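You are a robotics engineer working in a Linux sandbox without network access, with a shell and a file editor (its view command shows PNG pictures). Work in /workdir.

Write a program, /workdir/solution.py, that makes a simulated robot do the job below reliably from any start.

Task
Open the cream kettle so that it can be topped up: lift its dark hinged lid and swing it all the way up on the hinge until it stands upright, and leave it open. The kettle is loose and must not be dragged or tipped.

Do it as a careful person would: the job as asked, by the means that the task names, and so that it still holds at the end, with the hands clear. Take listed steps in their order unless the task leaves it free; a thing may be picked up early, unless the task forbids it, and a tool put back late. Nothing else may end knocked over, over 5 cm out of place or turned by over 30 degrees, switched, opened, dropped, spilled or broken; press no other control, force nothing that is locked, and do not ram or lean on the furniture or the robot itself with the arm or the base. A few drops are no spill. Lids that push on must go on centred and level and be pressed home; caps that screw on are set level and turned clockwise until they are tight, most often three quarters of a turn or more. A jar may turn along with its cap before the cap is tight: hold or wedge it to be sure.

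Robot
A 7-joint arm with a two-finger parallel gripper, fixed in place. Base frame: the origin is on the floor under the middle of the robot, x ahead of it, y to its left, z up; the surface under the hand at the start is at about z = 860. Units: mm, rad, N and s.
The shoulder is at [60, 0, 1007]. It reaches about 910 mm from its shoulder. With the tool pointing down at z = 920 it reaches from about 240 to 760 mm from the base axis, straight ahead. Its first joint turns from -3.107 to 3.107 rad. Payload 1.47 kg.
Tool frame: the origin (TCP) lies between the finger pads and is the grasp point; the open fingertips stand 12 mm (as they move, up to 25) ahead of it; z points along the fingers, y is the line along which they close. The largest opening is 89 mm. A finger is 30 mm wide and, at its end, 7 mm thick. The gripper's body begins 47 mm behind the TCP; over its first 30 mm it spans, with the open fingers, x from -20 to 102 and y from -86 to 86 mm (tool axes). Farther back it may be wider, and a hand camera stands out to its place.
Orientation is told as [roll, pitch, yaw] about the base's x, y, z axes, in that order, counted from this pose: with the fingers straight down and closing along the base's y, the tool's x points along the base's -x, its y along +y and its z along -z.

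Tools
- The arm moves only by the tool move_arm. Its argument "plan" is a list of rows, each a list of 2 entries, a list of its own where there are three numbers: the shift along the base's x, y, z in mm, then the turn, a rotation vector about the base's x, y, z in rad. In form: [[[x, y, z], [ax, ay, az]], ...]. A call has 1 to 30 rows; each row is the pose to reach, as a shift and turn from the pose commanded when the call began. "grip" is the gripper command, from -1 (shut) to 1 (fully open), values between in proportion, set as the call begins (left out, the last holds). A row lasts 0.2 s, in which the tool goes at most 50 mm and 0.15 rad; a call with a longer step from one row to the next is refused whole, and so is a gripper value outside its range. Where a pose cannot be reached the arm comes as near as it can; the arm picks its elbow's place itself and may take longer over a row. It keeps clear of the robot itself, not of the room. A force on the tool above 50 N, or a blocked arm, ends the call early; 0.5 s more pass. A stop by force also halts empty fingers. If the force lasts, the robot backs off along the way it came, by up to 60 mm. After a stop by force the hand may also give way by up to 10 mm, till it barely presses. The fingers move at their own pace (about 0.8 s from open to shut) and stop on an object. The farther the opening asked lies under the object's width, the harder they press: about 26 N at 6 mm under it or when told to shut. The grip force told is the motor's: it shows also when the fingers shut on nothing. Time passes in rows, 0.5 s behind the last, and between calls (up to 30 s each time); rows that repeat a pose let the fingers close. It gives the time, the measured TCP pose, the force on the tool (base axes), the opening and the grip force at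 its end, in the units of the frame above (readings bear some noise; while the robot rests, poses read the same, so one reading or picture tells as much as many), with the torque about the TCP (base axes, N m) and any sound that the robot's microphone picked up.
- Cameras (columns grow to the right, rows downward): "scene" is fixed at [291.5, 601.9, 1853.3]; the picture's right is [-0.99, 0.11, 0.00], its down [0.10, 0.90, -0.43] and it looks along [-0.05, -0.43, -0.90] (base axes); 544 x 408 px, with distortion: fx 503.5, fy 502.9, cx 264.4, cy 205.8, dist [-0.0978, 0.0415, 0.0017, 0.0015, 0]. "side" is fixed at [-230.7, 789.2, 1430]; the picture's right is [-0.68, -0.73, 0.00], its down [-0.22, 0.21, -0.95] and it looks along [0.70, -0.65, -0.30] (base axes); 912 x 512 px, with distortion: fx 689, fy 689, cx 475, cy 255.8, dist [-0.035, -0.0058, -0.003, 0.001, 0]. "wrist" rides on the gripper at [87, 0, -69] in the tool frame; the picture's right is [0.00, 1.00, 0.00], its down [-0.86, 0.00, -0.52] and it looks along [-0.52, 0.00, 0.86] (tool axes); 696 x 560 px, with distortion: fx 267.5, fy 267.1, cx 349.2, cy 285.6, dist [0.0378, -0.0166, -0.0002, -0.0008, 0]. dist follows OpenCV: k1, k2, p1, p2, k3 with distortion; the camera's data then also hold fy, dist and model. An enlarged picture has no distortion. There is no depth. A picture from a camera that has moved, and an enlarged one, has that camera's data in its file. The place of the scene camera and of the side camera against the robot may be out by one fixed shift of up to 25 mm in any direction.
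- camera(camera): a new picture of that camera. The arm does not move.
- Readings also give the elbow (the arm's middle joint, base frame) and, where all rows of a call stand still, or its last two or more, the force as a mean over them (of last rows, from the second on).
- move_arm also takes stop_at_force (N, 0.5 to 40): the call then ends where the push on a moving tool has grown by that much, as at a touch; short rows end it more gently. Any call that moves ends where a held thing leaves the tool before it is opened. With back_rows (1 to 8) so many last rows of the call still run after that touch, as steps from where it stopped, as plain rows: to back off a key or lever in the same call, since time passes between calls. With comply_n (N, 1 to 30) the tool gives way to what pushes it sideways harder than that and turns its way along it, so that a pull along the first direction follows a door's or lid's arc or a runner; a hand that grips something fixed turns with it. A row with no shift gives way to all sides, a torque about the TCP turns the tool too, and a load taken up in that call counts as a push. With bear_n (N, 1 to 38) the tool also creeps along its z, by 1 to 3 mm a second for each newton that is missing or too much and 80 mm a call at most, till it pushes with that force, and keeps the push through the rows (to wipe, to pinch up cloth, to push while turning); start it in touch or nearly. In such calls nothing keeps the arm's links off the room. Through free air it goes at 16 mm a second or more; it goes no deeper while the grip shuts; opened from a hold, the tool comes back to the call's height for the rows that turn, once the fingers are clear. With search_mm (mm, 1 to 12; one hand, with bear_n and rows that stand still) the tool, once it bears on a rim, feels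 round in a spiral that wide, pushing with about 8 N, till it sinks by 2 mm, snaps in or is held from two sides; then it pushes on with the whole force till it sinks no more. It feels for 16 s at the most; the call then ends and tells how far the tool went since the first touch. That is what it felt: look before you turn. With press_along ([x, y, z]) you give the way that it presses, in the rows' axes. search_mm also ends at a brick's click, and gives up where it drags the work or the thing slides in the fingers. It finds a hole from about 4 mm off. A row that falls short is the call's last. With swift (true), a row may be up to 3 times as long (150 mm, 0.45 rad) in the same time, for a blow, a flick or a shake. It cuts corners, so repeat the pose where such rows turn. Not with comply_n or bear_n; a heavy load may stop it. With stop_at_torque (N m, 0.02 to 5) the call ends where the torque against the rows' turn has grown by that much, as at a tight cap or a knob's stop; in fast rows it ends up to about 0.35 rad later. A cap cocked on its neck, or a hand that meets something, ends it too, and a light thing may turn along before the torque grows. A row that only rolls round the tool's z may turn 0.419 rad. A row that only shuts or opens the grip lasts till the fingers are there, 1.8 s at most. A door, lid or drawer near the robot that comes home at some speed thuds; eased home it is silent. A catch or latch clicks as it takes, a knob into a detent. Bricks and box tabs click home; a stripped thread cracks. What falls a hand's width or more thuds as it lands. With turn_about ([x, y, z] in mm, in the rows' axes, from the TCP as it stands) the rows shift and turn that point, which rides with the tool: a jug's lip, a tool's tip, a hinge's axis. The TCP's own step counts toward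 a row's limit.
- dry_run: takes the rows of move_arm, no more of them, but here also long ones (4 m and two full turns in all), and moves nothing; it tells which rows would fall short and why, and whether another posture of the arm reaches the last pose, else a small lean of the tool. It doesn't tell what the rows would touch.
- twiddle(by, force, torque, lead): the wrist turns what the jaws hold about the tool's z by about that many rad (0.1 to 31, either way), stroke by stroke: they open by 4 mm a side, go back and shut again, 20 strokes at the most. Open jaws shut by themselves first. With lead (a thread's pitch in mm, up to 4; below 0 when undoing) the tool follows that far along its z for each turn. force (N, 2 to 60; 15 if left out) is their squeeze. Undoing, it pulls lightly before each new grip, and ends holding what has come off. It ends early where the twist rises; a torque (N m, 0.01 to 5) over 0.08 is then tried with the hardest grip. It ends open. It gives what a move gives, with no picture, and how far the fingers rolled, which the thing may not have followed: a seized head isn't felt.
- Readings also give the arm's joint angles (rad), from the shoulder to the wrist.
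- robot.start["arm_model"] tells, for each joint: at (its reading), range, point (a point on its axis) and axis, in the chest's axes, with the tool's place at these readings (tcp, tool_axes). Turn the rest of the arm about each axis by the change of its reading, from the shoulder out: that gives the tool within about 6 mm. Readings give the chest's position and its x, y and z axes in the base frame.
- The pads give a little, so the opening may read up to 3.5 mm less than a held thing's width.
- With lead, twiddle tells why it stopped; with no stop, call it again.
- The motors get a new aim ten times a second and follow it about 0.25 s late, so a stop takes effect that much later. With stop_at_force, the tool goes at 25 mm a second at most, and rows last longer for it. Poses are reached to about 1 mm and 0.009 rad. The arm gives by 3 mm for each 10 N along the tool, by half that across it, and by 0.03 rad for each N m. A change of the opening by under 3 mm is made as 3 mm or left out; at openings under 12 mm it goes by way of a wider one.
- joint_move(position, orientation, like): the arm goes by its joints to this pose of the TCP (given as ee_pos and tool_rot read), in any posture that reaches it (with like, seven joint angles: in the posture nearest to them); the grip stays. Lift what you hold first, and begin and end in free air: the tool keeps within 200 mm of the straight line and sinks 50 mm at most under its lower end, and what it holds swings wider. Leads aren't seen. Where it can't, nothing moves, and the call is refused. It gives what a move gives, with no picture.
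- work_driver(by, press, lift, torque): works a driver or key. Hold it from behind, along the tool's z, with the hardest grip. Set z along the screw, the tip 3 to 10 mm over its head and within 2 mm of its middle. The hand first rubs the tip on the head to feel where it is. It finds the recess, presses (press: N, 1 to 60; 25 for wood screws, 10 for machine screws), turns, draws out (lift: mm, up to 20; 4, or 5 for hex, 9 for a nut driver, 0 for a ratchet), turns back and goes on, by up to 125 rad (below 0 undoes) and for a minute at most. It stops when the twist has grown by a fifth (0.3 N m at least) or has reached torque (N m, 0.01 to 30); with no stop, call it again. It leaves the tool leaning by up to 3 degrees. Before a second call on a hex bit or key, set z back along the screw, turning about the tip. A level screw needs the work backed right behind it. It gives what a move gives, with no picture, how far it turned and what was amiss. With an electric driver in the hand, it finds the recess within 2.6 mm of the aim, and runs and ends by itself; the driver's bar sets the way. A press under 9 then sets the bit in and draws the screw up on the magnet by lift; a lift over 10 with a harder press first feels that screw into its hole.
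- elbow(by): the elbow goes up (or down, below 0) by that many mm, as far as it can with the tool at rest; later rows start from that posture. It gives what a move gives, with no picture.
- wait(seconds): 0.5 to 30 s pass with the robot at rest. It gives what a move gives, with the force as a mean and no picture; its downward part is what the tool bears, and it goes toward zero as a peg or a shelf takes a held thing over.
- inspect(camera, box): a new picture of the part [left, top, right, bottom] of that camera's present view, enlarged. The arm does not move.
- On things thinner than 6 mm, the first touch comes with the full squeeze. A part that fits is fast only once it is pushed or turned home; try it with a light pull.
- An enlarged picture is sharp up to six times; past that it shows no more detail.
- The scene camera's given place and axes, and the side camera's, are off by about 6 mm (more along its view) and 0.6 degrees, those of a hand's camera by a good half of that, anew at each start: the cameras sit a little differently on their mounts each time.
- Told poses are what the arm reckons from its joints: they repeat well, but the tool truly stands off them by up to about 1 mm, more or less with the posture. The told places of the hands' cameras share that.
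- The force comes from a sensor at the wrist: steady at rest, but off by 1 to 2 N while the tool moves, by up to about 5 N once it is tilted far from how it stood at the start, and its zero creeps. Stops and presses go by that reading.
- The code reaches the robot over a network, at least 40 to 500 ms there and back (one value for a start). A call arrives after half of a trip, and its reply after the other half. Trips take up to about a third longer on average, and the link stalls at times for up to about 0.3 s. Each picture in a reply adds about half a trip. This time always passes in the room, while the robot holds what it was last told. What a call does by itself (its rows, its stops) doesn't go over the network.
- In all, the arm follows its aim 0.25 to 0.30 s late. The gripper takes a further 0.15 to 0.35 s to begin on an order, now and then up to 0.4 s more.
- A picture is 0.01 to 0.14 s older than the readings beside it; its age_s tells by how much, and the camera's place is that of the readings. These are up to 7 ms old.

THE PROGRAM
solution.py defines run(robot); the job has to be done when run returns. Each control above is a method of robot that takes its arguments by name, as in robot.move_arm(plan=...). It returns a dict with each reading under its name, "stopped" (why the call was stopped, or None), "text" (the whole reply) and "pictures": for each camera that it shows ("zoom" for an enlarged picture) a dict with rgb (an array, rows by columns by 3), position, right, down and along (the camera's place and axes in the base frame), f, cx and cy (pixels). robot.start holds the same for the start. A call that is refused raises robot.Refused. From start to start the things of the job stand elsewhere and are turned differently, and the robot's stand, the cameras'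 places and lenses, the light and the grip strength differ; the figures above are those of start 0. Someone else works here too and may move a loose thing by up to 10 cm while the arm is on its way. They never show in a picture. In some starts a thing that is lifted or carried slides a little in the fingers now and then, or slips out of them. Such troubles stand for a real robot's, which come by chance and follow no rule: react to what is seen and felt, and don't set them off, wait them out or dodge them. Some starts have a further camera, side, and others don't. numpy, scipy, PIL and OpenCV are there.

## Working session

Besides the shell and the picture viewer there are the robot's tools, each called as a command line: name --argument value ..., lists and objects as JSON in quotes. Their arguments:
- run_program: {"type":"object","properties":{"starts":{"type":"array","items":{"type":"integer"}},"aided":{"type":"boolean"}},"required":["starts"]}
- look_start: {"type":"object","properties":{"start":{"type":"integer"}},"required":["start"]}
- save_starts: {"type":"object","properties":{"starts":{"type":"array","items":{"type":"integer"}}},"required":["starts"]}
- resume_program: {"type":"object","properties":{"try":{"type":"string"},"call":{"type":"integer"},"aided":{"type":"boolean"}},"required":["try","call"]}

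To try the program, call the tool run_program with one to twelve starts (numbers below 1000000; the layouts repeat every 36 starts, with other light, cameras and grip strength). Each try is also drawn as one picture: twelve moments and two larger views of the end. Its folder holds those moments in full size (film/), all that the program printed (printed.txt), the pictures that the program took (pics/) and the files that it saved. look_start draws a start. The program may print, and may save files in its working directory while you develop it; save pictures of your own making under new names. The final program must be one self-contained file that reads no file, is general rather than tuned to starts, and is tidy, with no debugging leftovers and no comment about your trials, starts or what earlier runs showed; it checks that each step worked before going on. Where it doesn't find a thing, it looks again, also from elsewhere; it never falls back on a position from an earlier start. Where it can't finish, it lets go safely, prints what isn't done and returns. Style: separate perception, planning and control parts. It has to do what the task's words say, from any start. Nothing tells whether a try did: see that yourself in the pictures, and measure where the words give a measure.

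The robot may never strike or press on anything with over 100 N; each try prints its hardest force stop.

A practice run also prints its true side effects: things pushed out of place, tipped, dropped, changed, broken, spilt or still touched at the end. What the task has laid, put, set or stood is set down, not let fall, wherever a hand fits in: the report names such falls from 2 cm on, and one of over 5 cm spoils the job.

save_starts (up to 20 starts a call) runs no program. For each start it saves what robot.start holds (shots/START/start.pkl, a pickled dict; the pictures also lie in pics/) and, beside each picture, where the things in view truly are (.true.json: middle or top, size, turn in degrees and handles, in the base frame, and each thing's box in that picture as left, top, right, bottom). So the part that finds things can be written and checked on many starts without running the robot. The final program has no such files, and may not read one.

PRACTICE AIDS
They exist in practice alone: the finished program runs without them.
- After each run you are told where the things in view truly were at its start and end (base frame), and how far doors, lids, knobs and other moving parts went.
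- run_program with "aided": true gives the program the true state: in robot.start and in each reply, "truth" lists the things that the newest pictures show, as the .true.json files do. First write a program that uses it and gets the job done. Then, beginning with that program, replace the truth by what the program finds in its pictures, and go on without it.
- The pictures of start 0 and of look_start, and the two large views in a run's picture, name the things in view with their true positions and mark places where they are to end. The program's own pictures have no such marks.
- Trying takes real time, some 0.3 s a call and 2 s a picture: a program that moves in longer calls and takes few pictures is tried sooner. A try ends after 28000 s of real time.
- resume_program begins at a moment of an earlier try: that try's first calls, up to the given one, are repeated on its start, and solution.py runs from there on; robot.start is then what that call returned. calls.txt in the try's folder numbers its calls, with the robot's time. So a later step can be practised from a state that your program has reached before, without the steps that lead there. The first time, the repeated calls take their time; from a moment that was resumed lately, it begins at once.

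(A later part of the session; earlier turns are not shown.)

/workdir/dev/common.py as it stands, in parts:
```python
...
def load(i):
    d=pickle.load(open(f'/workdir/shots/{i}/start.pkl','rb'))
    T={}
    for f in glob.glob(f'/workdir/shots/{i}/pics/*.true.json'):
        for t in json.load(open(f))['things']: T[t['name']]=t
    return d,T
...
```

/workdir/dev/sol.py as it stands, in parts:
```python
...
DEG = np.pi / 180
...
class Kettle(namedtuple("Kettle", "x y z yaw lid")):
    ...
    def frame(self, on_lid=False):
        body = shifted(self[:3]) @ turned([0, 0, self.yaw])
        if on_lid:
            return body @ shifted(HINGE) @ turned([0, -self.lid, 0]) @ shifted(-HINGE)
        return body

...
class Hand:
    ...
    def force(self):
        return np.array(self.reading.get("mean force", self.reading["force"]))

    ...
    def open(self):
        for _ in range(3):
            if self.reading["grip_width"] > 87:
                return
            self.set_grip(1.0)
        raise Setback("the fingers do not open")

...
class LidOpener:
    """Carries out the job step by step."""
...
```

```bash
cd /workdir; for i in 0 1 2 3 4 5 6 7 8 9 10 11; do echo == $i; cat runs/009_start$i/printed.txt; done
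```

```text
== 0
 look wrist 410.1 408.4 859.3 yaw 133.5 lid 0.2 n182 sh0.80 d2.6
REFUSED joint_move it found no way there; nothing moved
 look wrist 412.8 410.7 860.5 yaw 133.6 lid -0.5 n175 sh0.91 d0.7
 grasp [15. 24. 24.]
 look wrist 412.4 410.3 860.9 yaw 133.7 lid -0.5 n191 sh0.92 d0.5
 look wrist 412.6 410.4 861.6 yaw 133.6 lid -0.8 n154 sh0.88 d0.5
Starting over: stopped in row 5: the force on the tool changed by as much as was asked; the commanded pose now lies on the row's line, as far along as the tool got
 look wrist 412.4 410.5 861.3 yaw 133.6 lid 1.2 n173 sh0.95 d0.9
 look wrist 412.7 410.6 861.6 yaw 133.6 lid 1.2 n165 sh0.95 d0.7
 grasp [15. 24. 24.]
 look wrist 412.4 410.6 862.5 yaw 133.7 lid 1.1 n184 sh0.91 d0.5
 look wrist 412.3 410.3 861.3 yaw 133.6 lid 2.2 n155 sh0.90 d0.7
 look wrist 412.6 410.5 858.6 yaw 133.8 lid 83.0 n116 sh0.81 d1.0
The kettle's lid stands open.
grip:0.6,-0.1,-0.1 grip:0.5,-0.0,-0.2 8:0.5,3.0,-1.0 79:0.4,2.0,-3.4 80:0.1,-0.3,-1.1 81:0.8,-0.3,-0.9 82:0.5,0.2,-0.6 83:1.1,0.6,-0.3 84:2.9,-0.4,0.3 84:3.1,-0.4,0.3
== 1
 look wrist 588.8 212.2 859.2 yaw 118.0 lid -0.8 n114 sh0.96 d2.2
 look wrist 586.6 214.3 858.7 yaw 119.6 lid -0.6 n160 sh0.92 d0.7
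 grasp [45. 36. 36.]
 look wrist 586.4 214.4 858.6 yaw 119.7 lid -0.3 n143 sh0.99 d0.6
 look wrist 586.5 214.0 857.6 yaw 119.5 lid 0.6 n138 sh0.97 d0.7
 look wrist 586.0 215.9 858.0 yaw 119.3 lid 83.5 n192 sh0.88 d1.0
The kettle's lid stands open.
grip:0.8,0.7,0.2 8:1.4,0.2,0.3 79:2.8,0.7,-2.6 80:3.2,0.3,-1.7 81:2.7,-0.1,-0.8 82:3.2,0.7,-1.1 83:4.5,-0.5,-1.1 82:4.4,-0.3,0.1
== 2
 look wrist 294.9 394.5 859.8 yaw 159.3 lid 0.8 n136 sh0.93 d1.6
REFUSED joint_move it found no way there; nothing moved
 look wrist 298.2 394.4 861.6 yaw 159.2 lid -1.1 n170 sh0.89 d0.6
 grasp [60. 36. 36.]
 look wrist 298.0 393.9 861.1 yaw 159.3 lid -0.6 n150 sh0.93 d0.6
 look wrist 297.9 394.1 861.3 yaw 159.2 lid -0.8 n113 sh0.81 d0.6
 look wrist 297.0 394.5 859.0 yaw 159.4 lid 84.6 n194 sh0.79 d1.1
The kettle's lid stands open.
grip:-0.2,0.2,-0.1 8:-2.1,0.0,-0.1 79:0.7,1.5,-7.7 80:-1.0,0.6,-6.9 81:-0.6,0.7,-6.1 82:0.2,0.4,-6.5 83:2.1,0.9,-5.4 82:2.1,1.0,-4.8
== 3
 look wrist 612.5 374.4 859.6 yaw 54.8 lid 0.2 n164 sh0.98 d2.1
 look wrist 612.8 375.0 859.7 yaw 54.6 lid 0.4 n154 sh0.96 d0.6
 grasp [180.  24.   5.]
 look wrist 612.9 375.3 860.3 yaw 54.6 lid -0.1 n131 sh0.98 d0.5
 look wrist None
Starting over: the hand camera does not show the kettle
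 look wrist 612.4 375.8 860.4 yaw 54.7 lid 0.6 n177 sh0.98 d0.8
 look wrist 612.8 375.1 859.7 yaw 54.6 lid 0.4 n159 sh0.97 d0.6
 grasp [180.  24.   5.]
 look wrist 612.7 375.2 860.2 yaw 54.6 lid -0.2 n130 sh0.98 d0.5
 look wrist 612.7 375.1 860.5 yaw 54.5 lid -0.2 n73 sh0.96 d0.4
 look wrist 613.3 376.3 859.7 yaw 54.7 lid 83.3 n113 sh0.92 d1.0
The kettle's lid stands open.
grip:0.2,0.5,0.6 8:1.6,1.8,-0.2 79:0.7,1.8,1.5 80:0.1,2.1,2.3 81:0.2,2.4,2.2 82:0.1,2.3,2.8 83:2.4,1.1,2.8 82:2.3,1.0,2.8
== 4
 look wrist None
 look scene 390.1 487.9 852.1 yaw 203.6 lid -0.2 n228 sh1.00 d6.2
 look wrist 382.8 481.2 860.6 yaw 204.4 lid -0.3 n144 sh0.94 d0.6
 grasp [75. 80. 80.]
 look wrist 382.3 480.8 861.5 yaw 204.2 lid -0.9 n112 sh0.93 d0.4
 look wrist 383.0 481.6 860.1 yaw 204.3 lid -0.2 n71 sh0.97 d0.9
 look wrist 381.5 482.7 859.8 yaw 203.9 lid 82.8 n208 sh0.83 d1.1
The kettle's lid stands open.
grip:0.1,-0.3,-0.2 8:-2.5,-1.0,0.5 79:1.3,0.2,-5.4 80:1.3,0.7,-4.7 81:1.1,0.8,-5.3 82:0.5,0.1,-5.2 83:1.1,0.5,-5.1 84:2.3,0.2,-5.5 85:2.3,-0.1,-5.1
== 5
 look wrist 533.2 490.9 862.9 yaw 140.6 lid -0.5 n126 sh0.96 d2.8
 look wrist 532.8 494.0 861.6 yaw 140.5 lid -1.2 n165 sh0.91 d0.7
 grasp [75. 36. 36.]
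 look wrist 533.0 493.8 860.5 yaw 140.6 lid -0.1 n165 sh0.99 d0.5
 look wrist 533.3 494.2 860.9 yaw 140.5 lid -0.0 n150 sh0.96 d0.4
 look wrist 533.3 494.0 859.6 yaw 140.2 lid 83.1 n185 sh0.82 d1.0
The kettle's lid stands open.
grip:-0.4,0.1,-0.4 8:-1.7,-0.4,0.8 79:-0.6,0.4,-5.8 80:-0.6,0.7,-5.8 81:-1.1,0.6,-5.5 82:-1.0,0.0,-5.0 83:-0.5,0.4,-5.8 84:0.2,-1.0,-3.4 85:1.2,-0.2,-1.4 85:1.7,0.1,-2.8
== 6
 look wrist 417.2 389.2 858.8 yaw 54.1 lid -0.2 n205 sh0.96 d1.7
 look wrist 417.0 390.2 860.1 yaw 54.3 lid -0.1 n185 sh0.78 d0.3
 grasp [ 75. -24. -24.]
 look wrist 416.9 390.1 859.2 yaw 54.2 lid 0.3 n166 sh0.67 d0.3
 look wrist 416.7 390.3 859.2 yaw 54.2 lid 0.2 n164 sh0.67 d0.2
 look wrist 416.4 393.1 858.8 yaw 55.6 lid 81.8 n107 sh0.77 d1.0
The kettle's lid stands open.
grip:-0.4,0.4,0.1 8:0.5,0.8,-0.2 79:4.3,0.7,-0.1 80:3.4,-0.3,0.9 81:3.4,-1.4,1.4 82:3.2,-0.9,1.5 83:4.4,-0.6,2.1 84:3.1,-0.6,3.4 85:3.0,-0.5,4.3
== 7
 look wrist None
 look scene 288.9 613.6 871.5 yaw 7.9 lid -0.1 n222 sh0.96 d6.1
 look wrist 295.7 611.7 859.5 yaw 8.2 lid 0.1 n161 sh0.95 d0.7
 grasp [-75.  36.  36.]
 look wrist 295.5 611.2 860.0 yaw 8.1 lid -0.1 n154 sh0.91 d0.5
 look wrist 295.8 611.0 860.9 yaw 8.0 lid -0.7 n143 sh0.91 d0.4
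 look wrist 296.3 612.6 859.3 yaw 8.8 lid 84.4 n204 sh0.91 d1.1
The kettle's lid stands open.
grip:-2.3,-1.0,0.1 8:-3.8,-1.0,-0.7 79:-1.1,-0.6,-2.8 80:-2.1,1.4,-2.7 81:-3.7,0.0,-2.6 82:-3.4,0.7,-2.5 83:-2.2,0.8,-2.5 84:-0.2,-0.2,-0.0 84:-0.7,-0.3,-1.0
== 8
 look wrist 373.8 578.6 841.5 yaw 90.3 lid 0.0 n104 sh0.71 d3.7
 look wrist 330.0 568.7 858.8 yaw 104.6 lid 0.0 n152 sh0.99 d0.5
Starting over: the kettle is not where it was last seen
 look wrist 329.9 568.8 858.9 yaw 104.5 lid -0.0 n152 sh0.99 d0.4
 look wrist 329.9 569.0 858.3 yaw 104.7 lid 0.4 n161 sh0.93 d0.6
 grasp [150.  24.  24.]
 look wrist 329.9 569.5 859.2 yaw 104.7 lid -0.4 n137 sh0.89 d0.5
 look wrist 329.7 569.1 859.4 yaw 104.7 lid -0.4 n97 sh0.90 d0.3
 look wrist 332.3 571.1 859.0 yaw 103.6 lid 84.3 n103 sh0.83 d1.3
The kettle's lid stands open.
grip:0.0,-0.0,0.4 8:0.9,-0.2,0.7 79:0.6,-2.4,1.5 80:1.2,-2.7,1.2 81:-0.1,-1.1,2.8 82:0.8,-1.1,2.9 83:3.0,-1.5,3.4 82:2.9,-0.4,2.4
== 9
 look wrist 503.5 525.3 859.5 yaw 157.7 lid 0.3 n132 sh0.99 d4.0
 look wrist 503.2 527.0 860.2 yaw 157.1 lid -0.3 n158 sh0.96 d0.5
 grasp [90. 48. 48.]
 look wrist 503.4 526.9 860.4 yaw 157.1 lid -0.9 n128 sh0.88 d0.5
 look wrist 503.6 527.0 860.1 yaw 157.0 lid -0.4 n95 sh0.85 d0.4
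 look wrist 502.6 527.5 859.8 yaw 156.9 lid 82.8 n180 sh0.82 d1.1
The kettle's lid stands open.
grip:-0.1,0.6,0.6 8:-1.1,-0.1,3.0 79:1.8,1.6,-2.6 80:1.5,1.4,-3.9 81:1.0,0.8,-2.1 82:0.9,0.8,-1.3 83:2.9,1.5,-0.6 82:2.6,1.1,-1.5
== 10
 look wrist None
 look scene 522.5 625.3 867.5 yaw 147.7 lid 0.6 n193 sh0.93 d8.6
 look wrist 516.7 634.4 859.1 yaw 147.9 lid -0.1 n173 sh0.98 d0.6
 grasp [90. 48. 48.]
 look wrist 517.1 634.5 859.3 yaw 147.8 lid 0.0 n138 sh0.95 d0.6
 look wrist 517.1 634.5 859.8 yaw 147.9 lid -0.6 n110 sh0.97 d0.5
 look wrist 513.7 636.9 859.1 yaw 147.8 lid 82.7 n167 sh0.78 d1.3
The kettle's lid stands open.
grip:-1.1,-0.2,0.3 8:-2.9,-0.6,0.9 79:-1.4,-0.4,-0.4 80:-0.9,2.3,-1.2 81:-1.0,0.5,-0.9 82:-0.6,0.6,-0.9 83:1.3,-0.0,1.3 82:1.8,-0.0,1.1
== 11
 look wrist 373.4 434.3 861.2 yaw 24.2 lid -0.8 n212 sh0.95 d1.4
 look wrist 375.2 437.8 860.4 yaw 23.7 lid -1.0 n147 sh0.81 d0.5
 grasp [165.  12.  12.]
 look wrist 375.0 437.3 860.1 yaw 23.8 lid -0.0 n133 sh0.80 d0.4
 look wrist 375.2 437.6 860.1 yaw 24.1 lid 0.2 n88 sh0.66 d0.4
 look wrist 376.1 438.6 859.8 yaw 24.2 lid 83.5 n192 sh0.93 d1.0
The kettle's lid stands open.
grip:0.1,0.0,0.3 8:1.9,0.2,0.0 79:1.5,2.8,-1.1 80:1.0,0.8,-1.2 81:0.6,-0.5,1.7 82:0.3,0.3,2.6 83:0.1,0.1,1.2 84:2.0,0.5,2.5 85:2.7,1.0,2.8 85:3.1,1.0,3.1
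```

View /workdir/runs/009_start0/film.png

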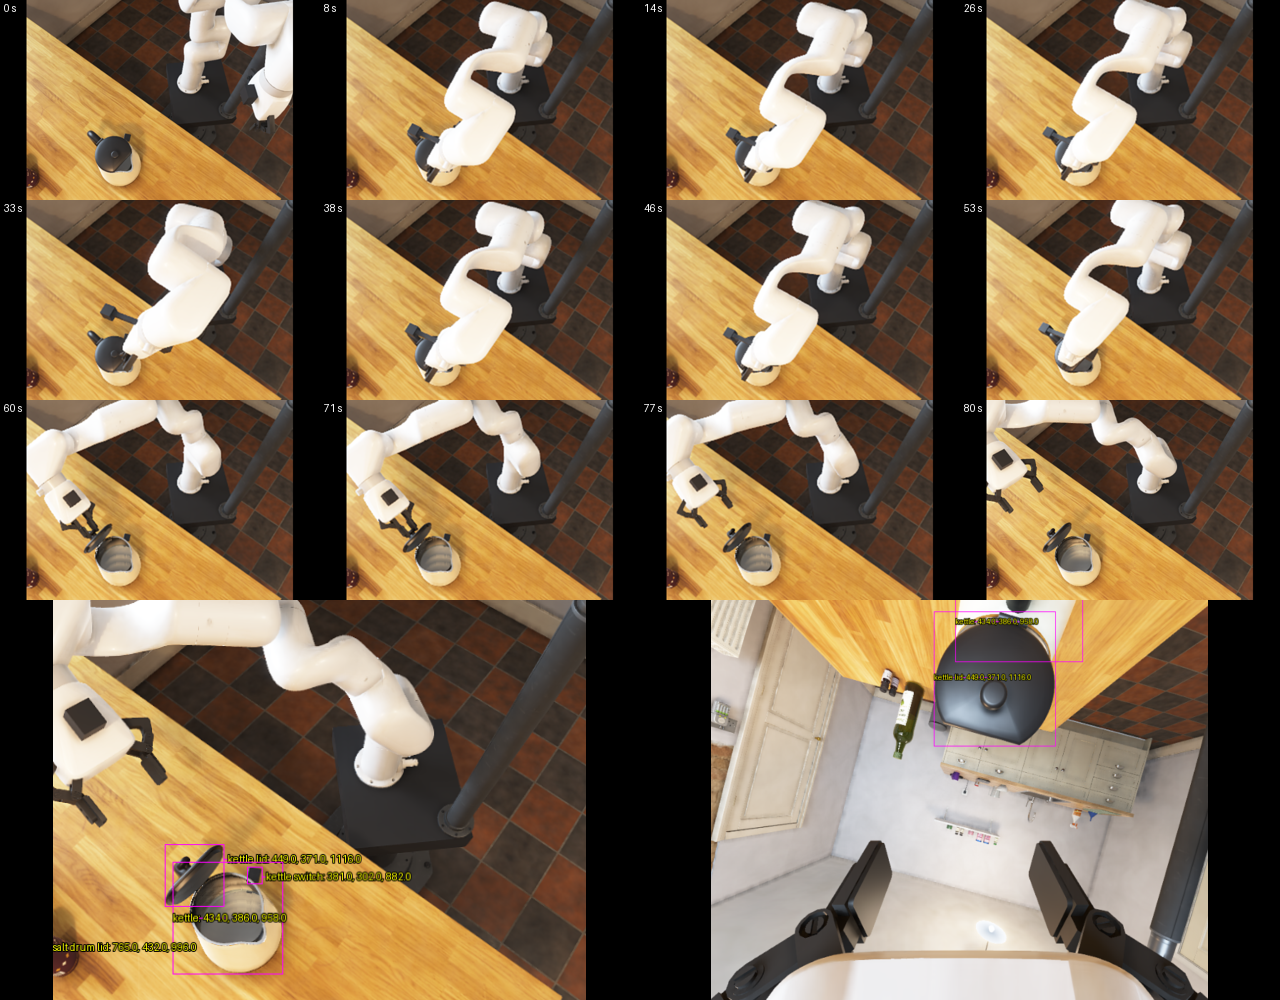

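```bash
cd /workdir; cat > dev/show.py <<'E'
import pickle,sys,numpy as np
st,log,looks=pickle.load(open(sys.argv[1]+'/log.pkl','rb'))
for i,(n,kw,r) in enumerate(log):
    k={a:b for a,b in kw.items() if a not in('plan','position','orientation','like')}
    print(i,n,len(kw.get('plan',[])),k,r.get('time'),r.get('ee_pos'),r.get('force'),r.get('mean force'),r.get('moment'),r.get('grip_width'),r.get('stopped'),r.get('sound',''))
E
python dev/show.py runs/009_start0; cat dev/common.py dev/t_start.py
```

```text
0 camera 0 {'camera': 'wrist'} None None None None None None None 
1 joint_move 0 {} 7.8 [379.2, 431.3, 1159.2] [-0.6, 0.5, -0.1] None [-0.07, -0.06, 0.01] 88.7 None 
2 wait 0 {'seconds': 0.5} 9.2 [379.0, 431.1, 1159.2] [-0.5, 0.5, -0.2] [-0.5, 0.4, -0.18] [-0.06, -0.06, 0.01] 88.7 None 
3 camera 0 {'camera': 'wrist'} None None None None None None None 
4 dry_run 20 {} None None None None None None None 
5 move_arm 1 {'stop_at_force': 5} 11.8 [384.6, 430.5, 1145.4] [-0.3, 0.4, 0.0] None [-0.05, -0.04, 0.0] 88.7 None 
6 move_arm 3 {'stop_at_force': 4} 13.9 [392.8, 425.2, 1122.8] [-0.4, 0.1, -0.2] None [-0.02, -0.05, 0.03] 88.7 None 
7 camera 0 {'camera': 'wrist'} None None None None None None None 
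8 move_arm 8 {'stop_at_force': 4} 17.2 [402.0, 418.8, 1100.4] [-0.3, 0.4, -0.4] None [-0.08, -0.06, 0.0] 88.7 None 
9 camera 0 {'camera': 'wrist'} None None None None None None None 
10 move_arm 2 {} 19.2 [401.9, 419.0, 1100.4] [-0.3, 0.5, -0.2] None [-0.08, -0.05, 0.01] 88.7 None 
11 move_arm 4 {'grip': -1.0} 21.9 [401.9, 419.0, 1100.6] [-0.9, -0.2, 0.6] [-0.35, 0.53, -0.11] [-0.14, 0.0, -0.02] 23.5 None 
12 move_arm 13 {'stop_at_force': 9} 23.7 [403.5, 417.4, 1104.3] [0.7, -1.7, 1.4] None [-0.13, -0.07, 0.07] 23.5 stopped in row 5: the force on the tool changed by as much as was asked; the commanded pose now lies on the row's line, as far along as the tool got 
13 move_arm 4 {'grip': 1.0} 26.2 [402.7, 418.2, 1103.6] [-0.2, 0.5, -0.5] [0.04, -0.01, -0.05] [-0.08, -0.04, -0.01] 88.7 None 
14 dry_run 1 {} None None None None None None None 
15 move_arm 5 {} 28.5 [386.6, 428.2, 1149.8] [-0.2, 0.4, -0.5] None [-0.06, -0.05, 0.01] 88.7 None 
16 dry_run 1 {} None None None None None None None 
17 dry_run 1 {} None None None None None None None 
18 dry_run 1 {} None None None None None None None 
19 dry_run 1 {} None None None None None None None 
20 dry_run 1 {} None None None None None None None 
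21 dry_run 1 {} None None None None None None None 
22 move_arm 7 {} 33.0 [326.8, 427.5, 1250.0] [-0.2, 0.4, -0.3] None [-0.07, -0.03, 0.0] 88.7 None 
23 camera 0 {'camera': 'wrist'} None None None None None None None 
24 joint_move 0 {} 36.4 [381.2, 432.0, 1163.0] [-0.3, 0.2, 0.0] None [-0.04, -0.04, 0.0] 88.7 None 
25 wait 0 {'seconds': 0.5} 37.8 [382.2, 432.1, 1163.2] [-0.2, 0.4, -0.1] [-0.23, 0.4, -0.13] [-0.06, -0.04, -0.01] 88.7 None 
26 camera 0 {'camera': 'wrist'} None None None None None None None 
27 dry_run 20 {} None None None None None None None 
28 move_arm 1 {'stop_at_force': 5} 40.4 [386.6, 428.0, 1150.0] [-0.2, 0.2, -0.2] None [-0.04, -0.03, 0.0] 88.7 None 
29 move_arm 3 {'stop_at_force': 4} 42.5 [394.2, 423.4, 1126.8] [-0.2, 0.3, -0.4] None [-0.06, -0.04, 0.0] 88.7 None 
30 camera 0 {'camera': 'wrist'} None None None None None None None 
31 move_arm 8 {'stop_at_force': 4} 45.7 [403.2, 418.2, 1104.0] [-0.4, 0.4, -0.3] None [-0.07, -0.07, 0.0] 88.7 None 
32 camera 0 {'camera': 'wrist'} None None None None None None None 
33 move_arm 2 {} 47.8 [403.1, 417.6, 1104.6] [-0.2, 0.6, -0.3] None [-0.09, -0.04, -0.01] 88.7 None 
34 move_arm 4 {'grip': -1.0} 50.5 [403.0, 417.6, 1104.8] [0.2, 0.9, -0.3] [-0.33, 0.38, -0.16] [-0.09, 0.04, -0.02] 23.5 None 
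35 move_arm 10 {'stop_at_force': 9} 53.4 [406.1, 414.0, 1111.6] [-2.9, -2.0, -0.7] [-2.51, -1.7, -1.01] [-0.11, 0.0, -0.04] 23.5 None 
36 move_arm 28 {'stop_at_force': 15} 59.9 [472.5, 345.5, 1141.3] [-1.5, -1.3, -3.2] [-1.77, -1.1, -3.36] [-0.11, -0.18, -0.04] 23.5 None 
37 move_arm 5 {} 61.8 [472.7, 344.7, 1140.9] [-0.8, 0.3, -0.7] [0.19, 0.29, -1.09] [0.02, -0.12, -0.27] 23.5 None 
38 move_arm 5 {} 63.7 [473.9, 343.8, 1140.5] [-0.2, 0.5, -0.6] [-0.36, 0.75, -0.9] [-0.14, 0.0, 0.04] 23.5 None 
39 move_arm 5 {} 65.6 [474.8, 342.7, 1140.0] [-0.3, 0.6, -0.8] [-0.47, 0.26, -0.6] [0.01, -0.14, -0.21] 23.5 None 
40 move_arm 5 {} 67.5 [475.6, 341.9, 1139.5] [-1.5, 0.1, 0.0] [-1.19, 0.32, -0.27] [-0.04, 0.0, -0.15] 23.5 None 
41 move_arm 5 {} 69.4 [475.8, 341.6, 1139.2] [-1.7, 2.5, 0.4] [-1.7, 2.4, 0.3] [-0.11, -0.05, -0.02] 23.5 None 
42 move_arm 5 {} 71.2 [475.8, 341.7, 1139.1] [-1.9, 2.4, 0.4] [-1.84, 2.51, 0.35] [-0.09, -0.03, -0.05] 23.5 None 
43 move_arm 4 {'grip': 1.0} 73.7 [476.3, 341.7, 1139.2] [-0.4, 0.2, -0.1] [-0.8, 0.45, 0.05] [-0.03, -0.07, -0.06] 88.7 None 
44 dry_run 1 {} None None None None None None None 
45 move_arm 6 {} 76.2 [502.3, 306.4, 1163.7] [-0.4, 0.2, -0.1] None [-0.05, -0.07, -0.06] 88.7 None 
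46 dry_run 1 {} None None None None None None None 
47 move_arm 7 {} 78.9 [502.4, 306.3, 1274.5] [-0.3, 0.3, -0.3] None [-0.02, -0.05, -0.05] 88.7 None 
48 camera 0 {'camera': 'wrist'} None None None None None None None 
import pickle, json, glob, os, numpy as np
def load(i):
    d=pickle.load(open(f'/workdir/shots/{i}/start.pkl','rb'))
    T={}
    for f in glob.glob(f'/workdir/shots/{i}/pics/*.true.json'):
        for t in json.load(open(f))['things']: T[t['name']]=t
    return d,T
def starts(): return sorted(int(s) for s in os.listdir('/workdir/shots'))
import sys,time; sys.path.insert(0,'/workdir')
from sol import *
from common import *
def truthk(T):
    l=T['kettle lid'];p=np.array(l['pivot']);a=np.array(l['axis']);yaw=np.arctan2(a[0],-a[1])
    if abs(l['now'])<.5:
        u=np.array(l['handles'][0])-T['kettle']['handles'][0]; y2=np.arctan2(u[1],u[0]); yaw=y2+0.5*((yaw-y2+np.pi)%(2*np.pi)-np.pi)
    u=np.array([np.cos(yaw),np.sin(yaw),0])
    o=np.mean([p+61.5*u,np.array(T['kettle']['centre'])+31.5*u],0)
    return Kettle(o[0],o[1],860,yaw,l['now']*DEG)
def tool(d): return shifted(d['ee_pos'])@turned(Rotation.from_euler('xyz',d['tool_rot']).as_rotvec())@FINGERS_DOWN
def err(s,k):
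    if s is None: return 'NONE'
    e=np.subtract(s.kettle,k); e[3]=(e[3]+np.pi)%(2*np.pi)-np.pi; e[3:]/=DEG
    return '%6.1f %6.1f %6.1f | %5.1f %5.1f  n%3d sh%.2f d%.1f'%(*e,s.matched,s.share,s.doubt)
if __name__=='__main__':
  for i in ([int(a) for a in sys.argv[1:]] or starts()):
    d,T=load(i);k=truthk(T);E=Eyes(d['pictures']['wrist'],tool(d),860);out=[]
    for c in ['scene','side','wrist']:
        if c not in d['pictures']: continue
        t=time.time();v=E.view(c,d['pictures'][c]);s=E.find(v);out.append('%-52s %.1fs'%(err(s,k),time.time()-t))
    print('%2d'%i,' '.join(out),np.round(v.mount[:3],1),flush=True)
```

```bash
cd /workdir; python - <<'E'
import pickle
st,log,looks=pickle.load(open('runs/009_start0/log.pkl','rb'))
for i in (11,12,35):
    r=log[i][2]; print({k:(v if k not in('pictures','truth') else (list(v) if k=='pictures' else [ (t['name'],t.get('now'),t.get('centre')) for t in v])) for k,v in r.items()})
print(st['truth'])
E
cat runs/005_start0/printed.txt | head -60
```

```text
{'stopped': None, 'text': "time: 21.9\nee_pos: [401.9, 419.0, 1100.6]\ntool_rot: [0.009, 0.44, 2.594]\nforce: [-0.9, -0.2, 0.6]\nmean force: [-0.35, 0.53, -0.11]\nmoment: [-0.14, 0.0, -0.02]\ngrip_width: 23.5\nfinger_force: 25.6\njoint angles: [1.185, 0.22, -0.127, 1.445, -0.412, 1.511, 1.642]\nelbow: [109.1, 104.0, 1282.0]\njoints allow a turn about the tool's z of: [1.396, -4.712]\nchest position: [0.2, 0.2, 1007.0]\nchest axes: [[1.0, 0.0, 0.0], [0.0, 1.0, 0.0], [0.0, 0.0, 1.0]]", 'time': 21.9, 'ee_pos': [401.9, 419.0, 1100.6], 'tool_rot': [0.009, 0.44, 2.594], 'force': [-0.9, -0.2, 0.6], 'mean force': [-0.35, 0.53, -0.11], 'moment': [-0.14, 0.0, -0.02], 'grip_width': 23.5, 'finger_force': 25.6, 'joint angles': [1.185, 0.22, -0.127, 1.445, -0.412, 1.511, 1.642], 'elbow':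 [109.1, 104.0, 1282.0], "joints allow a turn about the tool's z of": [1.396, -4.712], 'chest position': [0.2, 0.2, 1007.0], 'chest axes': [[1.0, 0.0, 0.0], [0.0, 1.0, 0.0], [0.0, 0.0, 1.0]], 'truth': [('kettle lid', -0.0, [414.0, 407.0, 1059.0]), ('kettle', None, [433.0, 386.0, 958.0]), ('kettle switch', 0.0, [380.0, 302.0, 882.0]), ('salt drum lid', None, [765.0, 432.0, 996.0]), ('salt drum', None, [765.0, 432.0, 928.0])], 'pictures': []}
{'stopped': "stopped in row 5: the force on the tool changed by as much as was asked; the commanded pose now lies on the row's line, as far along as the tool got", 'text': "time: 23.7\nee_pos: [403.5, 417.4, 1104.3]\ntool_rot: [0.0, 0.382, 2.588]\nforce: [0.7, -1.7, 1.4]\nmoment: [-0.13, -0.07, 0.07]\ngrip_width: 23.5\nfinger_force: 25.5\njoint angles: [1.159, 0.213, -0.129, 1.433, -0.354, 1.508, 1.611]\nelbow: [111.1, 100.9, 1282.0]\njoints allow a turn about the tool's z of: [1.396, -4.712]\nchest position: [0.2, 0.1, 1007.0]\nchest axes: [[1.0, 0.0, 0.0], [0.0, 1.0, 0.0001], [0.0, -0.0001, 1.0]]\nstopped in row 5: the force on the tool changed by as much as was asked; the commanded pose now lies on the row's line, as far along as the tool got", 'time': 23.7, 'ee_pos': [403.5, 417.4, 1104.3], 'tool_rot': [0.0, 0.382, 2.588], 'force': [0.7, -1.7, 1.4], 'moment': [-0.13, -0.07, 0.07], 'grip_width': 23.5, 'finger_force': 25.5, 'joint angles': [1.159, 0.213, -0.129, 1.433, -0.354, 1.508, 1.611], 'elbow': [111.1, 100.9, 1282.0], "joints allow a turn about the tool's z of": [1.396, -4.712], 'chest position': [0.2, 0.1, 1007.0], 'chest axes': [[1.0, 0.0, 0.0], [0.0, 1.0, 0.0001], [0.0, -0.0001, 1.0]], 'stopped in row 5': "the force on the tool changed by as much as was asked; the commanded pose now lies on the row's line, as far along as the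 tool got", 'truth': [('kettle lid', 2.8, [414.0, 407.0, 1062.0]), ('kettle', None, [433.0, 386.0, 958.0]), ('kettle switch', 0.0, [380.0, 302.0, 882.0]), ('salt drum lid', None, [765.0, 432.0, 996.0]), ('salt drum', None, [765.0, 432.0, 928.0])], 'pictures': []}
{'stopped': None, 'text': "time: 53.4\nee_pos: [406.1, 414.0, 1111.6]\ntool_rot: [-0.04, 0.285, 2.58]\nforce: [-2.9, -2.0, -0.7]\nmean force: [-2.51, -1.7, -1.01]\nmoment: [-0.11, 0.0, -0.04]\ngrip_width: 23.5\nfinger_force: 26.1\njoint angles: [1.009, 0.176, -0.012, 1.447, -0.283, 1.477, 1.574]\nelbow: [114.9, 87.0, 1286.0]\njoints allow a turn about the tool's z of: [1.396, -4.712]\nchest position: [0.1, 0.1, 1007.0]\nchest axes: [[1.0, 0.0, 0.0001], [0.0, 1.0, 0.0001], [-0.0001, -0.0001, 1.0]]", 'time': 53.4, 'ee_pos': [406.1, 414.0, 1111.6], 'tool_rot': [-0.04, 0.285, 2.58], 'force': [-2.9, -2.0, -0.7], 'mean force': [-2.51, -1.7, -1.01], 'moment': [-0.11, 0.0, -0.04], 'grip_width': 23.5, 'finger_force': 26.1, 'joint angles': [1.009, 0.176, -0.012, 1.447, -0.283, 1.477, 1.574], 'elbow': [114.9, 87.0, 1286.0], "joints allow a turn about the tool's z of": [1.396, -4.712], 'chest position': [0.1, 0.1, 1007.0], 'chest axes': [[1.0, 0.0, 0.0001], [0.0, 1.0, 0.0001], [-0.0001, -0.0001, 1.0]], 'truth': [('kettle lid', 8.4, [415.0, 406.0, 1067.0]), ('kettle', None, [433.0, 386.0, 958.0]), ('kettle switch', 0.0, [379.0, 302.0, 882.0]), ('salt drum lid', None, [765.0, 432.0, 996.0]), ('salt drum', None, [765.0, 432.0, 928.0])], 'pictures': []}
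[{'name': 'kettle lid', 'centre': [414.0, 407.0, 1059.0], 'handles': [[403.0, 418.0, 1082.0]], 'moves': 'turns', 'axis': [0.73, 0.69, 0.0], 'pivot': [454.0, 364.0, 1059.0], 'now': -0.0, 'shut_open': [0.0, 82.0]}, {'name': 'kettle', 'centre': [433.0, 386.0, 958.0], 'size': [219.0, 156.0, 196.0], 'yaw': -46.0, 'tilt': 0, 'foot_top_z': [860.0, 1056.0], 'handles': [[498.0, 318.0, 973.0]]}]
[-0.6869158   0.72673701  0.        ] [-51.  54.  23.]
jm 1.5 None err [ 0.5 -0.6 -0.9] F uaz [-0.2  0.1 -0.4] M [0. 0. 0.] 88.7 0.0 -0.0 [433.0, 386.0, 958.0] 0 []
pre 3.5 None err [-0.6  0.3  0. ] F uaz [ 0.2  0.1 -0.1] M [ 0.02 -0.04 -0.01] 44.5 0.1 -0.0 [433.0, 386.0, 958.0] 0 []
down 5.2 None err [ 0.1 -0.5  0. ] F uaz [0.4 0.1 0.1] M [ 0.03 -0.06  0.  ] 44.5 0.1 -0.0 [433.0, 386.0, 958.0] 0 []
close 7.9 None err [ 0.2 -0.3  0.1] F uaz [0.5 0.2 0.1] M [-0.24 -0.06  0.  ] 23.5 25.9 0.0 [433.0, 386.0, 958.0] 0 []
cam [('kettle lid', [414.0, 407.0, 1059.0], 0.0), ('kettle', [433.0, 386.0, 958.0], None)]
arc1 10.3 None err [-0.2  0.  -1.2] F uaz [ 0.1  0.6 -2.1] M [ 0.22 -0.06  0.03] 23.5 26.0 0.1 [433.0, 386.0, 958.0] 0 []
arc2 12.2 None err [ 0.2 -0.5  1.1] F uaz [-2.2 -2.1 -0.1] M [-0.21 -0.06 -0.01] 23.5 25.9 2.9 [433.0, 386.0, 958.0] 0 []
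arc3 14.1 None err [ 0.  -0.2 -0.1] F uaz [-0.3  0.6  0. ] M [ 0.2  -0.08  0.03] 23.5 25.6 2.9 [433.0, 386.0, 958.0] 0 []
arc5 16.0 None err [-0.  -0.1 -0.2] F uaz [-1.1  0.4 -1.8] M [-0.2   0.01 -0.02] 23.5 25.5 4.9 [433.0, 386.0, 958.0] 0 []
arc8 17.9 None err [ 0.2 -0.1 -0.1] F uaz [-1.1 -1.  -1.9] M [-0.2  -0.07 -0.07] 23.5 26.0 8.1 [433.0, 386.0, 958.0] 0 []
arc12 19.8 None err [-0.1 -0.  -0.1] F uaz [ 0.7 -0.   0. ] M [ 0.22 -0.06  0.05] 23.5 25.9 11.9 [433.0, 386.0, 958.0] 0 []
arc20 21.7 None err [ 0.1 -0.3  0.3] F uaz [-0.2 -1.4 -0.8] M [ 0.05 -0.04 -0.02] 23.5 25.9 20.4 [433.0, 386.0, 958.0] 0 []
arc30 23.6 None err [-0.   0.  -0.1] F uaz [ 0.4  0.6 -0.5] M [ 0.05 -0.07  0.22] 23.5 25.5 30.3 [433.0, 386.0, 958.0] 0 []
arc40 25.5 None err [-0.4  0.4 -0.3] F uaz [ 1.2  1.  -0.3] M [-0.09 -0.08  0.19] 23.5 25.9 40.2 [433.0, 386.0, 958.0] 0 []
cam [('kettle lid', [423.0, 397.0, 1096.0], 40.2), ('kettle', [433.0, 386.0, 958.0], None)]
open 27.9 None err [-0.3  0.3 -0.2] F uaz [ 0.6 -0.2 -0.1] M [-0.02 -0.08 -0.04] 44.5 0.1 2.9 [433.0, 386.0, 958.0] 0 []
time: 27.9
ee_pos: [431.9, 387.5, 1136.4]
tool_rot: [0.002, 0.697, -0.812]
force: [-0.5, 0.3, -0.1]
mean force: [-0.64, 0.54, -0.02]
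moment: [-0.05, -0.07, -0.04]
grip_width: 44.5
finger_force: 0.1
joint angles: [0.827, 0.304, -0.417, 1.321, 0.787, 1.759, -1.852]
elbow: [166.0, 83.8, 1272.1]
joints allow a turn about the tool's z of: [5.061, -1.222]
chest position: [0.2, 0.2, 1007.0]
chest axes: [[1.0, 0.0, 0.0], [0.0, 1.0, 0.0], [0.0, 0.0, 1.0]]
cam [('kettle lid', [414.0, 407.0, 1062.0], 2.9), ('kettle', [433.0, 386.0, 958.0], None)]
```

```bash
cd /workdir; cat > dev/x_catch.py <<'E'
    _rl=LidOpener.raise_lid
    def rl(self,grasp):
        out=[]
        for a in np.arange(self.kettle.lid+0.25*DEG,5*DEG,0.25*DEG):
            _sw(self,grasp,a)
            T={t['name']:t for t in self.hand.reading['truth']}
            out.append('%.2f:(%.1f %.1f %.1f) L%s z%s'%(a/DEG,*(self.hand.force()@self.kettle.frame()[:3,:3]),T.get('kettle lid',{}).get('now'),T.get('kettle',{}).get('foot_top_z')))
            if T.get('kettle lid',{}).get('now',0)>2: break
        print('\n'.join(out[-5:]))
        _rl(self,grasp)
    LidOpener.raise_lid=rl
E
cat > dev/build.sh <<'E'
#!/bin/bash
# build.sh [extra]
cd /workdir
if [ -n "$1" ]; then (cat dev/sol.py; sed -e "/#EXTRA/{r dev/$1" -e 'd}' dev/harness.py) > solution.py; else cat dev/sol.py dev/harness.py > solution.py; fi
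python -m py_compile solution.py && echo built
E
chmod +x dev/build.sh; dev/build.sh x_catch.py
```

```text
built
```

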